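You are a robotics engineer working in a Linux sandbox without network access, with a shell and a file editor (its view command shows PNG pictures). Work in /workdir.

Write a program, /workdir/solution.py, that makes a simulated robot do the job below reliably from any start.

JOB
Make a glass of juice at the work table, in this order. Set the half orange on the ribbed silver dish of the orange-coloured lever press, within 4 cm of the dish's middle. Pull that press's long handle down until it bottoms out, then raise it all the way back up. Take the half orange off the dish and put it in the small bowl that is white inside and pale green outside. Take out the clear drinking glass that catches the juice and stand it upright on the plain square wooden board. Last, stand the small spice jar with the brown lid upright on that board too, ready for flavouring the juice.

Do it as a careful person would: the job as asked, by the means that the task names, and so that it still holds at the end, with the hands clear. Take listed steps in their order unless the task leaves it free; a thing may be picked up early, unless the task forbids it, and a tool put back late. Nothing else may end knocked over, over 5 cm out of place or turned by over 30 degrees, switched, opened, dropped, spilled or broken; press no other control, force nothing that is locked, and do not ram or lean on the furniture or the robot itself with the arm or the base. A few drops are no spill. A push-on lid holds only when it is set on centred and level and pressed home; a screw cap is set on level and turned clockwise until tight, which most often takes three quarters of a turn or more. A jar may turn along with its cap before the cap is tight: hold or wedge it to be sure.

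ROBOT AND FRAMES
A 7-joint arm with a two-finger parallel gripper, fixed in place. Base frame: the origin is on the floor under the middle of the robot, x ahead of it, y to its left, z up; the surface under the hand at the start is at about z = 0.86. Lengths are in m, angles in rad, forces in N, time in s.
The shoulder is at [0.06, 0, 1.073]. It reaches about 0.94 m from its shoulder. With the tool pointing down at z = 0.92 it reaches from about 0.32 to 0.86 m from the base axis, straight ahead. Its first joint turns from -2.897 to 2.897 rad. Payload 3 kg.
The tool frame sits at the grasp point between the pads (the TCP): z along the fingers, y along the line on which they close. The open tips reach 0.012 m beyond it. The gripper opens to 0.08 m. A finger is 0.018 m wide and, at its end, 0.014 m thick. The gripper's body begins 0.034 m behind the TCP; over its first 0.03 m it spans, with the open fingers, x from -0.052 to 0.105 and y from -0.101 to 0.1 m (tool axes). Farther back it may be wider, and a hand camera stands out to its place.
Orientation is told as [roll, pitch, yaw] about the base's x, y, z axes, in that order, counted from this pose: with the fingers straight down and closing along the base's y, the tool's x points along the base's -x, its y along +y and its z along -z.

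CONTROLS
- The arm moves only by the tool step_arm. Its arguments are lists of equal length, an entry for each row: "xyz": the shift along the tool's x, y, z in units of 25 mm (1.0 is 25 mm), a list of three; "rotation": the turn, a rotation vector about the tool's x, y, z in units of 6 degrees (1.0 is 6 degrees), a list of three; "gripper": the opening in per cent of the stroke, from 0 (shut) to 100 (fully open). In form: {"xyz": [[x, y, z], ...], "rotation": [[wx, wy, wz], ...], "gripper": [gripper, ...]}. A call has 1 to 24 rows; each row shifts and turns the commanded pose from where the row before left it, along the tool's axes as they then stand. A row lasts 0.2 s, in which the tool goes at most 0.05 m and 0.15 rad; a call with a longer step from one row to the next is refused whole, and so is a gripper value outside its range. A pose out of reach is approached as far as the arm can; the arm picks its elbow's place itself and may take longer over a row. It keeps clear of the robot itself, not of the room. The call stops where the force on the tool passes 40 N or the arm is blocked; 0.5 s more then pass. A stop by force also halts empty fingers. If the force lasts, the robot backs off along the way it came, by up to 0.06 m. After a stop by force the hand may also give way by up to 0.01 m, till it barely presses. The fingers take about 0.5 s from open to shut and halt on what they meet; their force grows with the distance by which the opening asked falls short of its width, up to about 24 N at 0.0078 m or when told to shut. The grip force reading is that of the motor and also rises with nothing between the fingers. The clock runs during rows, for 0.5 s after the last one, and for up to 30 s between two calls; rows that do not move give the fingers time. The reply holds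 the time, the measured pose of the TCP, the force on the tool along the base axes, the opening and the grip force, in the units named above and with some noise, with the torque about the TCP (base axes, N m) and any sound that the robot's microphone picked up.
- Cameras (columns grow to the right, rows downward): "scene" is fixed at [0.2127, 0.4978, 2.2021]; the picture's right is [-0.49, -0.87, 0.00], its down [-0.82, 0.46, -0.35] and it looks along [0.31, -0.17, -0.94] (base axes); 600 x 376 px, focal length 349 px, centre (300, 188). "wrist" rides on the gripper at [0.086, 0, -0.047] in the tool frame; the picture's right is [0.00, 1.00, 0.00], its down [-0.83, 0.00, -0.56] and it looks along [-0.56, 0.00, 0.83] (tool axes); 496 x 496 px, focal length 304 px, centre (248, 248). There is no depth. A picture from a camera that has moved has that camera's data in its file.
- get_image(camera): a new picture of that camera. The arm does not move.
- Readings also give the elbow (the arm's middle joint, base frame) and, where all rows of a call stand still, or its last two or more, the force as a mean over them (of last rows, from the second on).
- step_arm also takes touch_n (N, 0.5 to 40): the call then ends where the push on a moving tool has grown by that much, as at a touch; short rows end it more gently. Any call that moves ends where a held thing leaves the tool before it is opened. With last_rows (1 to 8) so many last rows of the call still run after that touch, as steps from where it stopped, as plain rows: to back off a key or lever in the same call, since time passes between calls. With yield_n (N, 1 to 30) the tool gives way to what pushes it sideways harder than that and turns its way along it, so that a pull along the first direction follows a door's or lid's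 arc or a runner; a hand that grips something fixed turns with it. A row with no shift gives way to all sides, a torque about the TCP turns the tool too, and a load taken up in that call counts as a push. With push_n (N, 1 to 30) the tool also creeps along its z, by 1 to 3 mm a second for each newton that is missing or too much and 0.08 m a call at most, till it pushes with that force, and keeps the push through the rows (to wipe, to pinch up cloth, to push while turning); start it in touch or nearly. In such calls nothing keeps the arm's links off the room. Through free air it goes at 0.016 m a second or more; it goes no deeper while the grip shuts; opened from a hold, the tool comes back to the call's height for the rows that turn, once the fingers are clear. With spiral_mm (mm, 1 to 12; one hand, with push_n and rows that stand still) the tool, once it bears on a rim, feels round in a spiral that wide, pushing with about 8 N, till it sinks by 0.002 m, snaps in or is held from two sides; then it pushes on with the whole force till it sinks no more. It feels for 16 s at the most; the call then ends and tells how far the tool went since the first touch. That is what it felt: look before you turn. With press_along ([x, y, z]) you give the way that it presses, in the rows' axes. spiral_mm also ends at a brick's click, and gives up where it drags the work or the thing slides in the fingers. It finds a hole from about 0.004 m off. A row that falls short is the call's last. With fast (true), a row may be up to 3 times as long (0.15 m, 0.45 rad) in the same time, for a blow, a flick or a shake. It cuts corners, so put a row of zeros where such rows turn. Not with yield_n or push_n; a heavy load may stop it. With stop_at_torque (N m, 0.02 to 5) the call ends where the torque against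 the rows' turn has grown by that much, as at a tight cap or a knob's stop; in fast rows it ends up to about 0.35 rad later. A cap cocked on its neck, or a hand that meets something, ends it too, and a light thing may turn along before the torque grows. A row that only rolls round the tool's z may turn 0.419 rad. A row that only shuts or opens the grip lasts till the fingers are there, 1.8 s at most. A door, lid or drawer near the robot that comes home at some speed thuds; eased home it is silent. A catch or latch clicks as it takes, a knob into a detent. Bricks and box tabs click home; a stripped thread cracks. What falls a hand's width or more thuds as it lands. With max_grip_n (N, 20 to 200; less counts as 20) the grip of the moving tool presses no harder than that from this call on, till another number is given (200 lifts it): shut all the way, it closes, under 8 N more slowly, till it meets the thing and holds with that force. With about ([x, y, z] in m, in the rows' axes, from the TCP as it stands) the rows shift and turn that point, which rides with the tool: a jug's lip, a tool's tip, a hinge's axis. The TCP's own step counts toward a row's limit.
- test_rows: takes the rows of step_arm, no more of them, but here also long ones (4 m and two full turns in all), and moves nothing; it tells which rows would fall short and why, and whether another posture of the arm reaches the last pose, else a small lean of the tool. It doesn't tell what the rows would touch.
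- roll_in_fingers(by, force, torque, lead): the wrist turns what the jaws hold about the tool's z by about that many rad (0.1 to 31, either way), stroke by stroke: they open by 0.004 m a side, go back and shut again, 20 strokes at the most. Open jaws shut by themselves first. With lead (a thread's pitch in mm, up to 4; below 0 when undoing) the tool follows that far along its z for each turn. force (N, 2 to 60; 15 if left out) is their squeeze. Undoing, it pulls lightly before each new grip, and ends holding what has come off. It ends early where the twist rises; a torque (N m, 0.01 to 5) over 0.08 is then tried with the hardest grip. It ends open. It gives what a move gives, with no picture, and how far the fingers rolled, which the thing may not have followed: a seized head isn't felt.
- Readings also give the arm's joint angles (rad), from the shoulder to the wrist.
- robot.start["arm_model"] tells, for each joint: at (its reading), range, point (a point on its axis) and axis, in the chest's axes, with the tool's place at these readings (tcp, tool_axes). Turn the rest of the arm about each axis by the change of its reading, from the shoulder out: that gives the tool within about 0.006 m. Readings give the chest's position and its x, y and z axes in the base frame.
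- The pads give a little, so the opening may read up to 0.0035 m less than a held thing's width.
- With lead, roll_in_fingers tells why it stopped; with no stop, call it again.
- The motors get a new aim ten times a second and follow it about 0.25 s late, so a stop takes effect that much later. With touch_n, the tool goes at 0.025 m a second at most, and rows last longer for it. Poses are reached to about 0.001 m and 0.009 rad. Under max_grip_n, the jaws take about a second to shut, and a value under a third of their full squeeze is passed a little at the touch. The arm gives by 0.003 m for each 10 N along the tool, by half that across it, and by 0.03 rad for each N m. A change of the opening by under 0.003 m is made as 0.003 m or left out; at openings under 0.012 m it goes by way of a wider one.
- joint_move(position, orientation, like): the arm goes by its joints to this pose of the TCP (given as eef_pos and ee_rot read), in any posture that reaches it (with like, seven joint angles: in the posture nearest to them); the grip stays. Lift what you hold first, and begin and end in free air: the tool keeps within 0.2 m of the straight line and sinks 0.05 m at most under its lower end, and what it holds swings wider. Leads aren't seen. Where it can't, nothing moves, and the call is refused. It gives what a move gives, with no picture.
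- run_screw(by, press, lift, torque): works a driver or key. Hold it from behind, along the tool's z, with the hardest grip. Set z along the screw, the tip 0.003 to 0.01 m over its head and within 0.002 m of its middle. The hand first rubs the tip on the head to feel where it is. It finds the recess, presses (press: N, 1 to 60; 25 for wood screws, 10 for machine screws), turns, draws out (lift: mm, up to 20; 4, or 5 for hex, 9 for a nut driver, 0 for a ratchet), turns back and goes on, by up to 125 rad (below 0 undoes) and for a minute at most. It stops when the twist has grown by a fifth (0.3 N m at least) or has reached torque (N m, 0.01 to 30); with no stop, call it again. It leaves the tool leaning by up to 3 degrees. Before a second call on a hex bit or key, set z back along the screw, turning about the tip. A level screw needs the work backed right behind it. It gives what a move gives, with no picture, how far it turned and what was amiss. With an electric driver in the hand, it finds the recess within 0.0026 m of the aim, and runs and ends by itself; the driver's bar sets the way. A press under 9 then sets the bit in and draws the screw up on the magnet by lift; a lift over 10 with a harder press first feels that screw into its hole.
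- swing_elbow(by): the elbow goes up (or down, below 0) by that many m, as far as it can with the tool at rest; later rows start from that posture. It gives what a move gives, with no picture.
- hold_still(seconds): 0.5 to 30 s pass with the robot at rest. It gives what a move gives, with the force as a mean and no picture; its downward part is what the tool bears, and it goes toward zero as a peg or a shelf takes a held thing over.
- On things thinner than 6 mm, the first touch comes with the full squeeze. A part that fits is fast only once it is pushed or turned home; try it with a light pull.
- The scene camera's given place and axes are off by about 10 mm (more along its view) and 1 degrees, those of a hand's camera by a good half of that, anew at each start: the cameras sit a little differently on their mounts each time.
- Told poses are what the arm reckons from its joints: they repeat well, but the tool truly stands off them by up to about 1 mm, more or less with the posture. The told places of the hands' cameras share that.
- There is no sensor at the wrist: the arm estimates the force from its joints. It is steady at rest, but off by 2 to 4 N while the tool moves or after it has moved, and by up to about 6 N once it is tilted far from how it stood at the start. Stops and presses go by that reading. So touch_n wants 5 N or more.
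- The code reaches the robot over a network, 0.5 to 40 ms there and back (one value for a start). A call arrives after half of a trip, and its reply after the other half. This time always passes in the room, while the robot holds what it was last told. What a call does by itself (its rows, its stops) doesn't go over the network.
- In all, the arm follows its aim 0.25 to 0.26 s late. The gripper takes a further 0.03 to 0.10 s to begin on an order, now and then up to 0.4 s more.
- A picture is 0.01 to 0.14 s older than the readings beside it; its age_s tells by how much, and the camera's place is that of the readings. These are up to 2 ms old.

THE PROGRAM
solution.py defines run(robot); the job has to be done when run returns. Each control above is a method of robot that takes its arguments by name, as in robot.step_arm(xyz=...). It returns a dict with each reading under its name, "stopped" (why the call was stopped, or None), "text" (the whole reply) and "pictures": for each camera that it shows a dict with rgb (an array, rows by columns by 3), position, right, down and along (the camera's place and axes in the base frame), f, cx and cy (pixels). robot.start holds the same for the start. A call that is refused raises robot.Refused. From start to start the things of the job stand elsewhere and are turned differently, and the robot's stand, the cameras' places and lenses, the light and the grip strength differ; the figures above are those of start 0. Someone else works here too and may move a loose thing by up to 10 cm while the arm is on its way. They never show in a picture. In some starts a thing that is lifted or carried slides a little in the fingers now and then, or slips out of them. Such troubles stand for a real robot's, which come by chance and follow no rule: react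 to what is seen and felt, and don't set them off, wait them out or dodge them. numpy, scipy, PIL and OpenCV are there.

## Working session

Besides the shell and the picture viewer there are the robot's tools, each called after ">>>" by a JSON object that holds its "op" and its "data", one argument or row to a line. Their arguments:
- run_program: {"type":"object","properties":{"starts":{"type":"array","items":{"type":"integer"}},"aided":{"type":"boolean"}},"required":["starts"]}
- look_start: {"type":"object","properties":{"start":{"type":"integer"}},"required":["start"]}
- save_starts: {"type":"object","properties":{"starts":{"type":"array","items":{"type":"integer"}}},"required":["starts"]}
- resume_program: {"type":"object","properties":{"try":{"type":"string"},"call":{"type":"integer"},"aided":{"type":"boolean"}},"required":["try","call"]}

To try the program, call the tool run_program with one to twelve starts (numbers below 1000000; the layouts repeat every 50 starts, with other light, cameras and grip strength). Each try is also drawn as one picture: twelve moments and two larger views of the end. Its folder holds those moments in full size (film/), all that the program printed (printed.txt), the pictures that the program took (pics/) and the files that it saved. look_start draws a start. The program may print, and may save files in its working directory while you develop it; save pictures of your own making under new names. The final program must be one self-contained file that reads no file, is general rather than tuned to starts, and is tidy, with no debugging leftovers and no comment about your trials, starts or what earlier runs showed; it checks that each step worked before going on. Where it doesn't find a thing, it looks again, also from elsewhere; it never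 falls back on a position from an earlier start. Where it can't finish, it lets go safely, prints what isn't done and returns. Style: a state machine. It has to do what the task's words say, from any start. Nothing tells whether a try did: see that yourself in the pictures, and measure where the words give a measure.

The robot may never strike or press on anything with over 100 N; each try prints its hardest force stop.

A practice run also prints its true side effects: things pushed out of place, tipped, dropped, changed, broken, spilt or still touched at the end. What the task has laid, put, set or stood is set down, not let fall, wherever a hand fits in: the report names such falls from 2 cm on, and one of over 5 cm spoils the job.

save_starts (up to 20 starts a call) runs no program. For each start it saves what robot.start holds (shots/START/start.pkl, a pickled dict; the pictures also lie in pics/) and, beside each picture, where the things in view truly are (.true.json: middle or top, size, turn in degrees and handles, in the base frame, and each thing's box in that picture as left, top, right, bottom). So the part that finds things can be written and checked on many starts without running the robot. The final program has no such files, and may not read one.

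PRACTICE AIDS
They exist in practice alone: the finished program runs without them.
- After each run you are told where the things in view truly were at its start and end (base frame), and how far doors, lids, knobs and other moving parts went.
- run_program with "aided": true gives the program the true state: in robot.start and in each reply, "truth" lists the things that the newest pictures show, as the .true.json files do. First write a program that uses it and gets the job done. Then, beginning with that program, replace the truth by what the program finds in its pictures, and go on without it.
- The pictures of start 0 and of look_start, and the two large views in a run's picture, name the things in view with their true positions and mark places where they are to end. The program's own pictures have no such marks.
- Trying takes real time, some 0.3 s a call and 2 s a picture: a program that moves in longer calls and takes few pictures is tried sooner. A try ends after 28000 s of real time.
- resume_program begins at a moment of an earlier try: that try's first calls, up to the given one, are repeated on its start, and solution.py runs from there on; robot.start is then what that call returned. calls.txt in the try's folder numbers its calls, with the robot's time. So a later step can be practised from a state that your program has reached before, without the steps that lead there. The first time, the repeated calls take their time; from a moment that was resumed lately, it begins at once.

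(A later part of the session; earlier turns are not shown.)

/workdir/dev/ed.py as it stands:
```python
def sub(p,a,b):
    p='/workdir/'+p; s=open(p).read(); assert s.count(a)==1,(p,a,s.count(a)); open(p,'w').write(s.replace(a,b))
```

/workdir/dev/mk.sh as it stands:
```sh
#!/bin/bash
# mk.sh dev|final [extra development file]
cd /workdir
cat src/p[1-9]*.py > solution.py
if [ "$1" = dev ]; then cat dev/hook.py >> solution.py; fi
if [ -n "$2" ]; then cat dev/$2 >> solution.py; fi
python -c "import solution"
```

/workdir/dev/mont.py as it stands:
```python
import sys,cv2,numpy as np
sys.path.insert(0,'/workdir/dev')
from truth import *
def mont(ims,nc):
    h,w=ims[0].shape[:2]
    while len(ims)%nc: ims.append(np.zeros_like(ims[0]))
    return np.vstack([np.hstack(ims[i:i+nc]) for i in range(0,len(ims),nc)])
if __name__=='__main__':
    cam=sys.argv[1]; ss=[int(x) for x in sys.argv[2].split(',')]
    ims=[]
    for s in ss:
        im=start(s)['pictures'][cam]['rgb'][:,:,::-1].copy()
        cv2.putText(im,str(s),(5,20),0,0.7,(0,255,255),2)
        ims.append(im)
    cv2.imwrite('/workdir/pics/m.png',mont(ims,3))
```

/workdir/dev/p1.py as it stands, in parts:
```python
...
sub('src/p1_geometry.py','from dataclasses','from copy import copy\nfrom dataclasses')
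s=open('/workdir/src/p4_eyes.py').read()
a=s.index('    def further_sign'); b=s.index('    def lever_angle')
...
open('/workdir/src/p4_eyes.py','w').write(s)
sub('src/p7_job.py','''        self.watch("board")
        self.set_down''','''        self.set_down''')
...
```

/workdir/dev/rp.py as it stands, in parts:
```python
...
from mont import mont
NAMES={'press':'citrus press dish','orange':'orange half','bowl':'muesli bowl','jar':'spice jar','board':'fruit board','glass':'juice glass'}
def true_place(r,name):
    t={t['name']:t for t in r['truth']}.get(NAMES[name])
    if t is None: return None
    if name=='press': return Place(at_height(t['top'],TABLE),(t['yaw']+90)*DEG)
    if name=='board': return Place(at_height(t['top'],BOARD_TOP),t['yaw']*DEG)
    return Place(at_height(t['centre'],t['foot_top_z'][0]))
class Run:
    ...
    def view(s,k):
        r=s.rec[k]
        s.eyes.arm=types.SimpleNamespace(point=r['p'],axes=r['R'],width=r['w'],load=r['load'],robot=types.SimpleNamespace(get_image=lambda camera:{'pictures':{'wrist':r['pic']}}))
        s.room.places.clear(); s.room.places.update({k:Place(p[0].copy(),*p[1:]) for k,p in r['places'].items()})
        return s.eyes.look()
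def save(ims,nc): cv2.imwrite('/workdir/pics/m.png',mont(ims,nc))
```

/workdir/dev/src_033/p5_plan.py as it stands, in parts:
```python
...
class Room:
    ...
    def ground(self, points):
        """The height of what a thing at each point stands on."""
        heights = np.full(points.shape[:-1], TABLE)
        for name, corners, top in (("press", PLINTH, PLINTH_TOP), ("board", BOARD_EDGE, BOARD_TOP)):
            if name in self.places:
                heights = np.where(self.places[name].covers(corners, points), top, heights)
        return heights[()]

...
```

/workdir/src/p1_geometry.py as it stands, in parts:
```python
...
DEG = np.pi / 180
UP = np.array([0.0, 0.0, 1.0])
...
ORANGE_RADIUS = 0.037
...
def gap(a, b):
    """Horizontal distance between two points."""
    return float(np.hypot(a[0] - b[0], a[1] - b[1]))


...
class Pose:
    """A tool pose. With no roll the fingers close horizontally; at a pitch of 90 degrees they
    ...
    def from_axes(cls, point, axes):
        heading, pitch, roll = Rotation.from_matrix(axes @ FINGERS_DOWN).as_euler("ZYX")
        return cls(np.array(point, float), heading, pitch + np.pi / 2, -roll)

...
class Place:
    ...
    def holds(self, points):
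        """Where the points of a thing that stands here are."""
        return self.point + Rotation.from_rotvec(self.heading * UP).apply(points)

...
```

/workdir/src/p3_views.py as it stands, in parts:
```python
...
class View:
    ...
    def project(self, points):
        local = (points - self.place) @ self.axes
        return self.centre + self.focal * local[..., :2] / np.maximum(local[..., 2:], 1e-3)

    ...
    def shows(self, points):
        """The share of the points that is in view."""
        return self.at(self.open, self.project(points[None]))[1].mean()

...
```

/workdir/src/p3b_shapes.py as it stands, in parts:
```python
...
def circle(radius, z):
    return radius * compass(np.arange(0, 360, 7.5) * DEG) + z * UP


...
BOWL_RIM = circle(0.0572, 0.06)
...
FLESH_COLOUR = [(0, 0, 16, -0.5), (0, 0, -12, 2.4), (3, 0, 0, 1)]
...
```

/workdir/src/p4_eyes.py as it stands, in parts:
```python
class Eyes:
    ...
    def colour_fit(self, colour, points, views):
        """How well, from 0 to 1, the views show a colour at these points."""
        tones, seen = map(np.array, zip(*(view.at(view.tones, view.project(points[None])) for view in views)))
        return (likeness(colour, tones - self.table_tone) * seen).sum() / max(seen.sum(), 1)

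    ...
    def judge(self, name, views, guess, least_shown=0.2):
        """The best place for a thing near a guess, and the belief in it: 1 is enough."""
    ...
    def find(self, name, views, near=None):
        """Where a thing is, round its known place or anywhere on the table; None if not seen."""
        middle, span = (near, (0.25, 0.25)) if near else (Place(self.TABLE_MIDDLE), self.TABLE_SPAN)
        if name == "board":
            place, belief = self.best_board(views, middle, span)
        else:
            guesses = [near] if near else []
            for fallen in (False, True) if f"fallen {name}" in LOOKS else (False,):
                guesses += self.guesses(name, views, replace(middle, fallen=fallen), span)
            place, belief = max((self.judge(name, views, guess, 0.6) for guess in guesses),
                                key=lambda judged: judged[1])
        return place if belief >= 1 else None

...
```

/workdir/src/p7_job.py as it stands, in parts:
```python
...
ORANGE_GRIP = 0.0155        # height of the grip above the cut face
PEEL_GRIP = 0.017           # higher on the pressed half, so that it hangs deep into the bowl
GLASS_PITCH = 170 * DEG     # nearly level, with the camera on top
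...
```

```bash
cd /workdir/dev; cat > r36.py <<'E'
from rp import *
import os
ims=[]
for d in sorted(glob.glob('../runs/0[23]*')):
    d=d.split('/')[-1]
    try: R=Run(d); R.NOTES
    except Exception: continue
    for k,st,who,name,b,e in R.NOTES:
        if who=='find' and name=='orange' and st!='survey' and 'truth' in R.rec[k]:
            tr={t['name']:t for t in R.rec[k]['truth']}['orange half']; V=[R.view(i) for i in range(k-2,k+1)]; t=true_place(R.rec[k],'orange'); t.point[2]=R.room.ground(t.point)
            if abs(tr['foot_top_z'][0]-t.point[2])>0.004: continue
            J=[R.eyes.judge('orange',V,replace(t,fallen=f),0.6) for f in (False,True)]
            print(d,k,'tilt',tr.get('tilt'),'up %.2f fallen %.2f'%(J[0][1],J[1][1]),'col',[round(float(R.eyes.colour_fit(FLESH_COLOUR,J[1][0].holds(circle(r,ORANGE_RADIUS)),V)),2) for r in (0.01,0.02,0.03)])
            ims.append(cv2.resize(cv2.getRectSubPix(V[1].rgb[:,:,::-1].copy(),(90,90),tuple(map(float,V[1].project(t.point+0.02*UP)))),None,fx=2,fy=2))
save(ims,8)
E
python r36.py
```

```text
027_start28 23 tilt 0 up 0.00 fallen 0.00 col [0.0, 0.0, 0.0]
027_start28 26 tilt 0 up 1.48 fallen 0.98 col [0.17, 0.22, 0.26]
028_start5 19 tilt 0 up 1.74 fallen 1.17 col [0.22, 0.22, 0.18]
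029_start16 18 tilt 0 up 1.71 fallen 1.44 col [0.53, 0.37, 0.3]
029_start16 28 tilt 0 up 1.55 fallen 1.12 col [0.26, 0.22, 0.08]
029_start22 19 tilt 0 up 1.73 fallen 1.28 col [0.35, 0.32, 0.26]
029_start22 24 tilt 178 up 0.60 fallen 1.18 col [0.07, 0.24, 0.51]
029_start22 27 tilt 178 up 0.83 fallen 1.48 col [0.36, 0.66, 0.94]
029_start22 30 tilt 178 up 0.80 fallen 1.44 col [0.25, 0.47, 0.74]
029_start22 48 tilt 178 up 0.00 fallen 0.00 col [0.0, 0.0, 0.0]
029_start22 63 tilt 178 up 1.02 fallen 1.51 col [0.48, 0.65, 0.96]
029_start22 66 tilt 178 up 0.69 fallen 1.29 col [0.26, 0.37, 0.49]
029_start22 69 tilt 178 up 0.70 fallen 1.12 col [0.01, 0.11, 0.53]
029_start22 72 tilt 178 up 0.85 fallen 1.48 col [0.41, 0.56, 0.75]
029_start22 90 tilt 178 up 0.00 fallen 0.00 col [0.0, 0.0, 0.0]
029_start22 105 tilt 178 up 0.89 fallen 1.46 col [0.18, 0.47, 0.88]
029_start22 108 tilt 178 up 0.72 fallen 1.36 col [0.19, 0.46, 0.78]
029_start22 111 tilt 178 up 0.69 fallen 1.11 col [0.0, 0.14, 0.55]
029_start22 114 tilt 178 up 0.66 fallen 1.16 col [0.0, 0.11, 0.67]
029_start22 132 tilt 178 up 0.00 fallen 0.00 col [0.0, 0.0, 0.0]
029_start22 147 tilt 178 up 1.01 fallen 1.48 col [0.52, 0.64, 0.81]
029_start22 150 tilt 178 up 0.67 fallen 1.24 col [0.17, 0.38, 0.52]
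029_start22 153 tilt 178 up 0.56 fallen 0.95 col [0.0, 0.0, 0.16]
029_start22 156 tilt 178 up 0.63 fallen 1.01 col [0.0, 0.02, 0.4]
029_start22 174 tilt 178 up 0.00 fallen 0.00 col [0.0, 0.0, 0.0]
029_start22 189 tilt 178 up 0.77 fallen 1.15 col [0.0, 0.11, 0.64]
029_start22 192 tilt 178 up 0.69 fallen 1.22 col [0.09, 0.29, 0.62]
029_start22 195 tilt 178 up 0.74 fallen 1.40 col [0.24, 0.41, 0.62]
029_start22 198 tilt 178 up 0.77 fallen 1.30 col [0.24, 0.33, 0.6]
029_start22 216 tilt 178 up 0.00 fallen 0.00 col [0.0, 0.0, 0.0]
029_start22 231 tilt 178 up 0.81 fallen 1.26 col [0.01, 0.2, 0.81]
029_start22 234 tilt 178 up 0.68 fallen 1.20 col [0.08, 0.27, 0.5]
029_start22 237 tilt 178 up 0.79 fallen 1.47 col [0.2, 0.47, 0.77]
029_start22 240 tilt 178 up 0.70 fallen 1.23 col [0.12, 0.26, 0.61]
029_start22 258 tilt 178 up 0.00 fallen 0.00 col [0.0, 0.0, 0.0]
029_start22 273 tilt 178 up 0.92 fallen 1.47 col [0.19, 0.46, 0.93]
029_start22 276 tilt 178 up 0.75 fallen 1.37 col [0.21, 0.44, 0.73]
029_start22 279 tilt 178 up 0.60 fallen 1.05 col [0.01, 0.1, 0.37]
029_start22 282 tilt 178 up 0.69 fallen 1.23 col [0.02, 0.18, 0.69]
029_start22 300 tilt 178 up 0.00 fallen 0.00 col [0.0, 0.0, 0.0]
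029_start22 315 tilt 178 up 0.92 fallen 1.42 col [0.28, 0.42, 0.79]
029_start23 19 tilt 0 up 1.48 fallen 1.18 col [0.43, 0.39, 0.42]
029_start23 23 tilt 0 up 1.39 fallen 1.23 col [0.7, 0.45, 0.4]
031_start26 29 tilt 177 up 0.58 fallen 1.12 col [0.32, 0.61, 0.99]
031_start26 34 tilt 180 up 0.60 fallen 1.14 col [0.34, 0.62, 0.98]
031_start32 32 tilt 180 up 0.80 fallen 1.33 col [0.57, 0.82, 0.65]
032_start13 18 tilt 0 up 1.74 fallen 1.35 col [0.45, 0.32, 0.1]
032_start22 19 tilt 0 up 1.73 fallen 1.25 col [0.35, 0.3, 0.21]
032_start22 24 tilt 0 up 1.67 fallen 1.30 col [0.39, 0.35, 0.14]
```

View /workdir/pics/m.png

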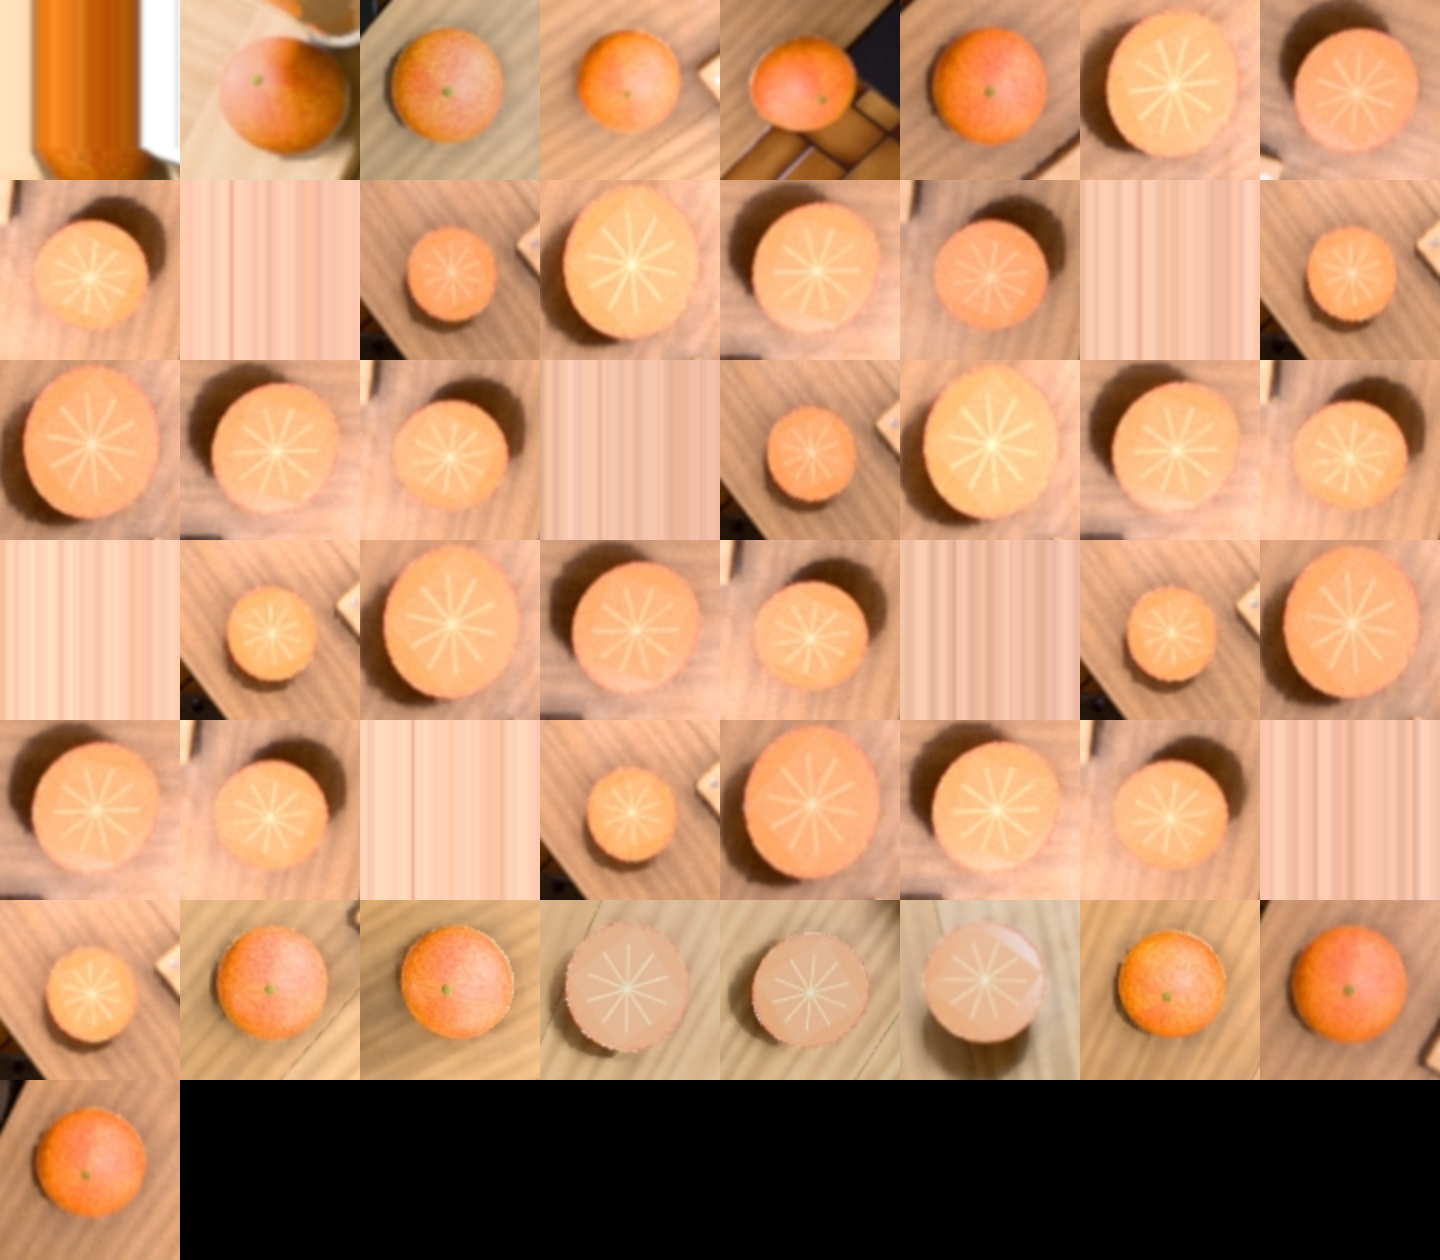

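```bash
cd /workdir/dev; python - <<'E'
from ed import sub
sub('src/p4_eyes.py','''            place, belief = max((self.judge(name, views, guess, 0.6) for guess in guesses),
                                key=lambda judged: judged[1])
''','''            # From straight above, a standing thing may look much like a fallen one.
            place, belief = max((self.judge(name, views, guess, 0.6) for guess in guesses),
                                key=lambda judged: judged[1] - 0.18 * judged[0].fallen)
''')
E
cat > r37.py <<'E'
from rp import *
ims=[]
for d in sys.argv[1:]:
    R=Run(d.split('/')[-1])
    for k,st,who,name,b,e in R.NOTES:
        if who=='watch' and name=='bowl' and b<0.9:
            v=R.view(k); t=true_place(R.rec[k],name); print(d[-8:],k,b,e,'shown %.2f'%v.shows(t.holds(BOWL_RIM)),'pitch',round(Pose.from_axes(R.rec[k]['p'],R.rec[k]['R']).pitch/DEG))
            im=(v.rgb[:,:,::-1]*(0.6+0.4*v.open[...,None])).astype(np.uint8).copy()
            for q in v.project(t.holds(BOWL_RIM)): cv2.circle(im,tuple(np.int32(q)),2,(0,255,0),-1)
            ims.append(im); break
save(ims,4)
E
python r37.py ../runs/033_* ../runs/032_*; cd ..; bash dev/mk.sh dev
```

```text
3_start3 23 0.65 6 shown 0.35 pitch 45
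_start43 23 0.32 19 shown 0.31 pitch 45
_start13 27 0.89 4 shown 0.40 pitch 55
_start29 23 0.55 1 shown 0.12 pitch 45
```

View /workdir/pics/m.png

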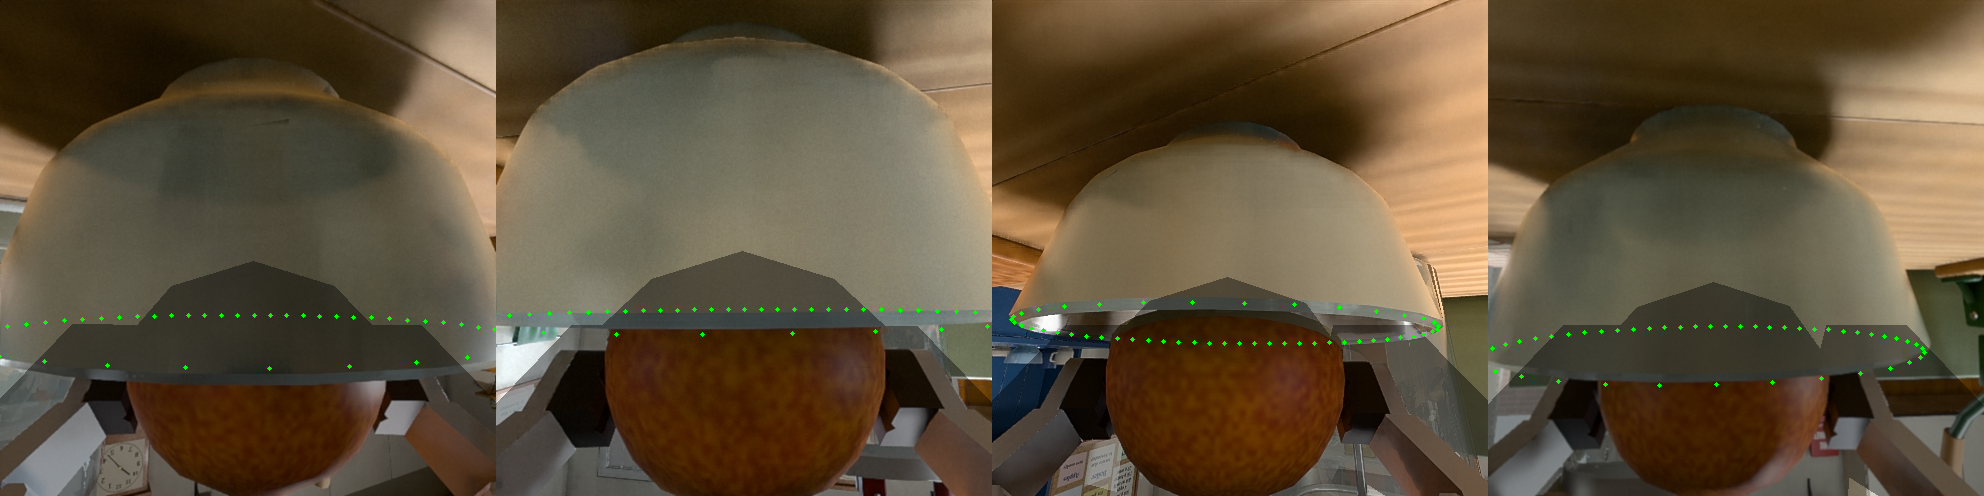

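```bash
cd /workdir/dev; cat > r38.py <<'E'
from rp import *
for d in sys.argv[1:]:
    d=d.split('/')[-1]; R=Run(d)
    K=[k for k,st,who,name,b,e in R.NOTES if who=='watch' and name=='bowl' and R.rec[k]['held']]
    if not K: continue
    r=R.rec[K[-1]]; T={t['name']:t for t in r['truth']}; o=T['orange half']; b=np.array(T['muesli bowl']['centre'])
    L=[l for l in R.LOG if l[1]=='fill_bowl' and l[0]>r['t']]; low=min(L,key=lambda l:l[2][2]); n=sum(1 for l in L if l[5]>2 and l[0]>low[0])
    print(d[4:],'pitch',round(Pose.from_axes(r['p'],r['R']).pitch/DEG),'w',r['w'],'c-tcp %.1f'%((o['centre'][2]-r['p'][2])*1000),'tilt',o.get('tilt'),'low %.4f'%low[2][2],'off %.0f'%(gap(low[2],b)*1000),'fall %.1f'%((o['centre'][2]-r['p'][2]+low[2][2]-0.9)*1000),'held',n,'touch' if low[6] else '',low[3])
E
python r38.py ../runs/033_* ../runs/032_*
```

```text
start17 pitch 55 w 0.0672 c-tcp 1.9 tilt 15 low 0.9205 off 2 fall 22.4 held 0  [0.  0.7 0.8]
start28 pitch 70 w 0.0676 c-tcp 1.8 tilt 0 low 0.9194 off 3 fall 21.2 held 0  [-1.1  0.6  0.3]
start3 pitch 45 w 0.0679 c-tcp -1.3 tilt 25 low 0.9219 off 5 fall 20.6 held 0  [-0.4  1.3 -0.6]
start39 pitch 70 w 0.0679 c-tcp 2.0 tilt 0 low 0.9183 off 1 fall 20.3 held 0  [ 1.3  1.7 -2.7]
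start40 pitch 70 w 0.0673 c-tcp 1.6 tilt 0 low 0.9187 off 2 fall 20.3 held 0  [-0.5 -0.9 -1.4]
start42 pitch 70 w 0.066 c-tcp -3.6 tilt 0 low 0.9194 off 1 fall 15.8 held 0  [ 1.7 -0.7 -2.2]
start43 pitch 45 w 0.0672 c-tcp 2.0 tilt 25 low 0.9208 off 3 fall 22.8 held 0  [ 1.2 -0.8 -1.3]
start44 pitch 70 w 0.068 c-tcp 2.5 tilt 0 low 0.9189 off 2 fall 21.4 held 0  [1.7 0.3 1.1]
start45 pitch 55 w 0.0675 c-tcp 1.5 tilt 15 low 0.9204 off 0 fall 21.9 held 0  [-0.7  0.1 -1.4]
start46 pitch 70 w 0.0677 c-tcp 1.8 tilt 0 low 0.9190 off 1 fall 20.8 held 0  [-0.3 -1.6  0. ]
start47 pitch 70 w 0.0677 c-tcp 1.2 tilt 0 low 0.9194 off 1 fall 20.6 held 0  [-0.2  0.7  0.8]
start48 pitch 70 w 0.0663 c-tcp -2.4 tilt 0 low 0.9185 off 1 fall 16.1 held 0  [ 0.1  2.7 -1.1]
start13 pitch 55 w 0.0682 c-tcp 2.0 tilt 15 low 0.9190 off 1 fall 21.0 held 0  [-0.5 -1.7 -1.5]
start22 pitch 70 w 0.0673 c-tcp -0.6 tilt 2 low 0.9186 off 2 fall 18.0 held 0  [ 0.1  0.2 -1.2]
start27 pitch 70 w 0.0662 c-tcp -1.4 tilt 2 low 0.9188 off 2 fall 17.4 held 0  [-0.9  0.6 -3.3]
start29 pitch 70 w 0.0658 c-tcp -3.5 tilt 1 low 0.9196 off 2 fall 16.1 held 0  [-0.1 -0.7 -1.5]
start33 pitch 55 w 0.0675 c-tcp 1.4 tilt 15 low 0.9205 off 2 fall 21.9 held 0  [ 1.5  0.8 -0.7]
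start35 pitch 70 w 0.0677 c-tcp 1.2 tilt 0 low 0.9189 off 1 fall 20.1 held 0  [-1.5  1.   2.6]
start37 pitch 70 w 0.0678 c-tcp 1.7 tilt 0 low 0.9185 off 1 fall 20.2 held 0  [-1.4 -1.9 -0.2]
start38 pitch 55 w 0.0674 c-tcp 0.9 tilt 15 low 0.9198 off 2 fall 20.7 held 0  [-0.3 -1.4  0.4]
```

```bash
cd /workdir/dev; python - <<'E'
from ed import sub
sub('src/p7_job.py','PEEL_GRIP = 0.017  ','PEEL_GRIP = 0.019  ')
E
cd ..; bash dev/mk.sh dev
```

```text
(no output)
```

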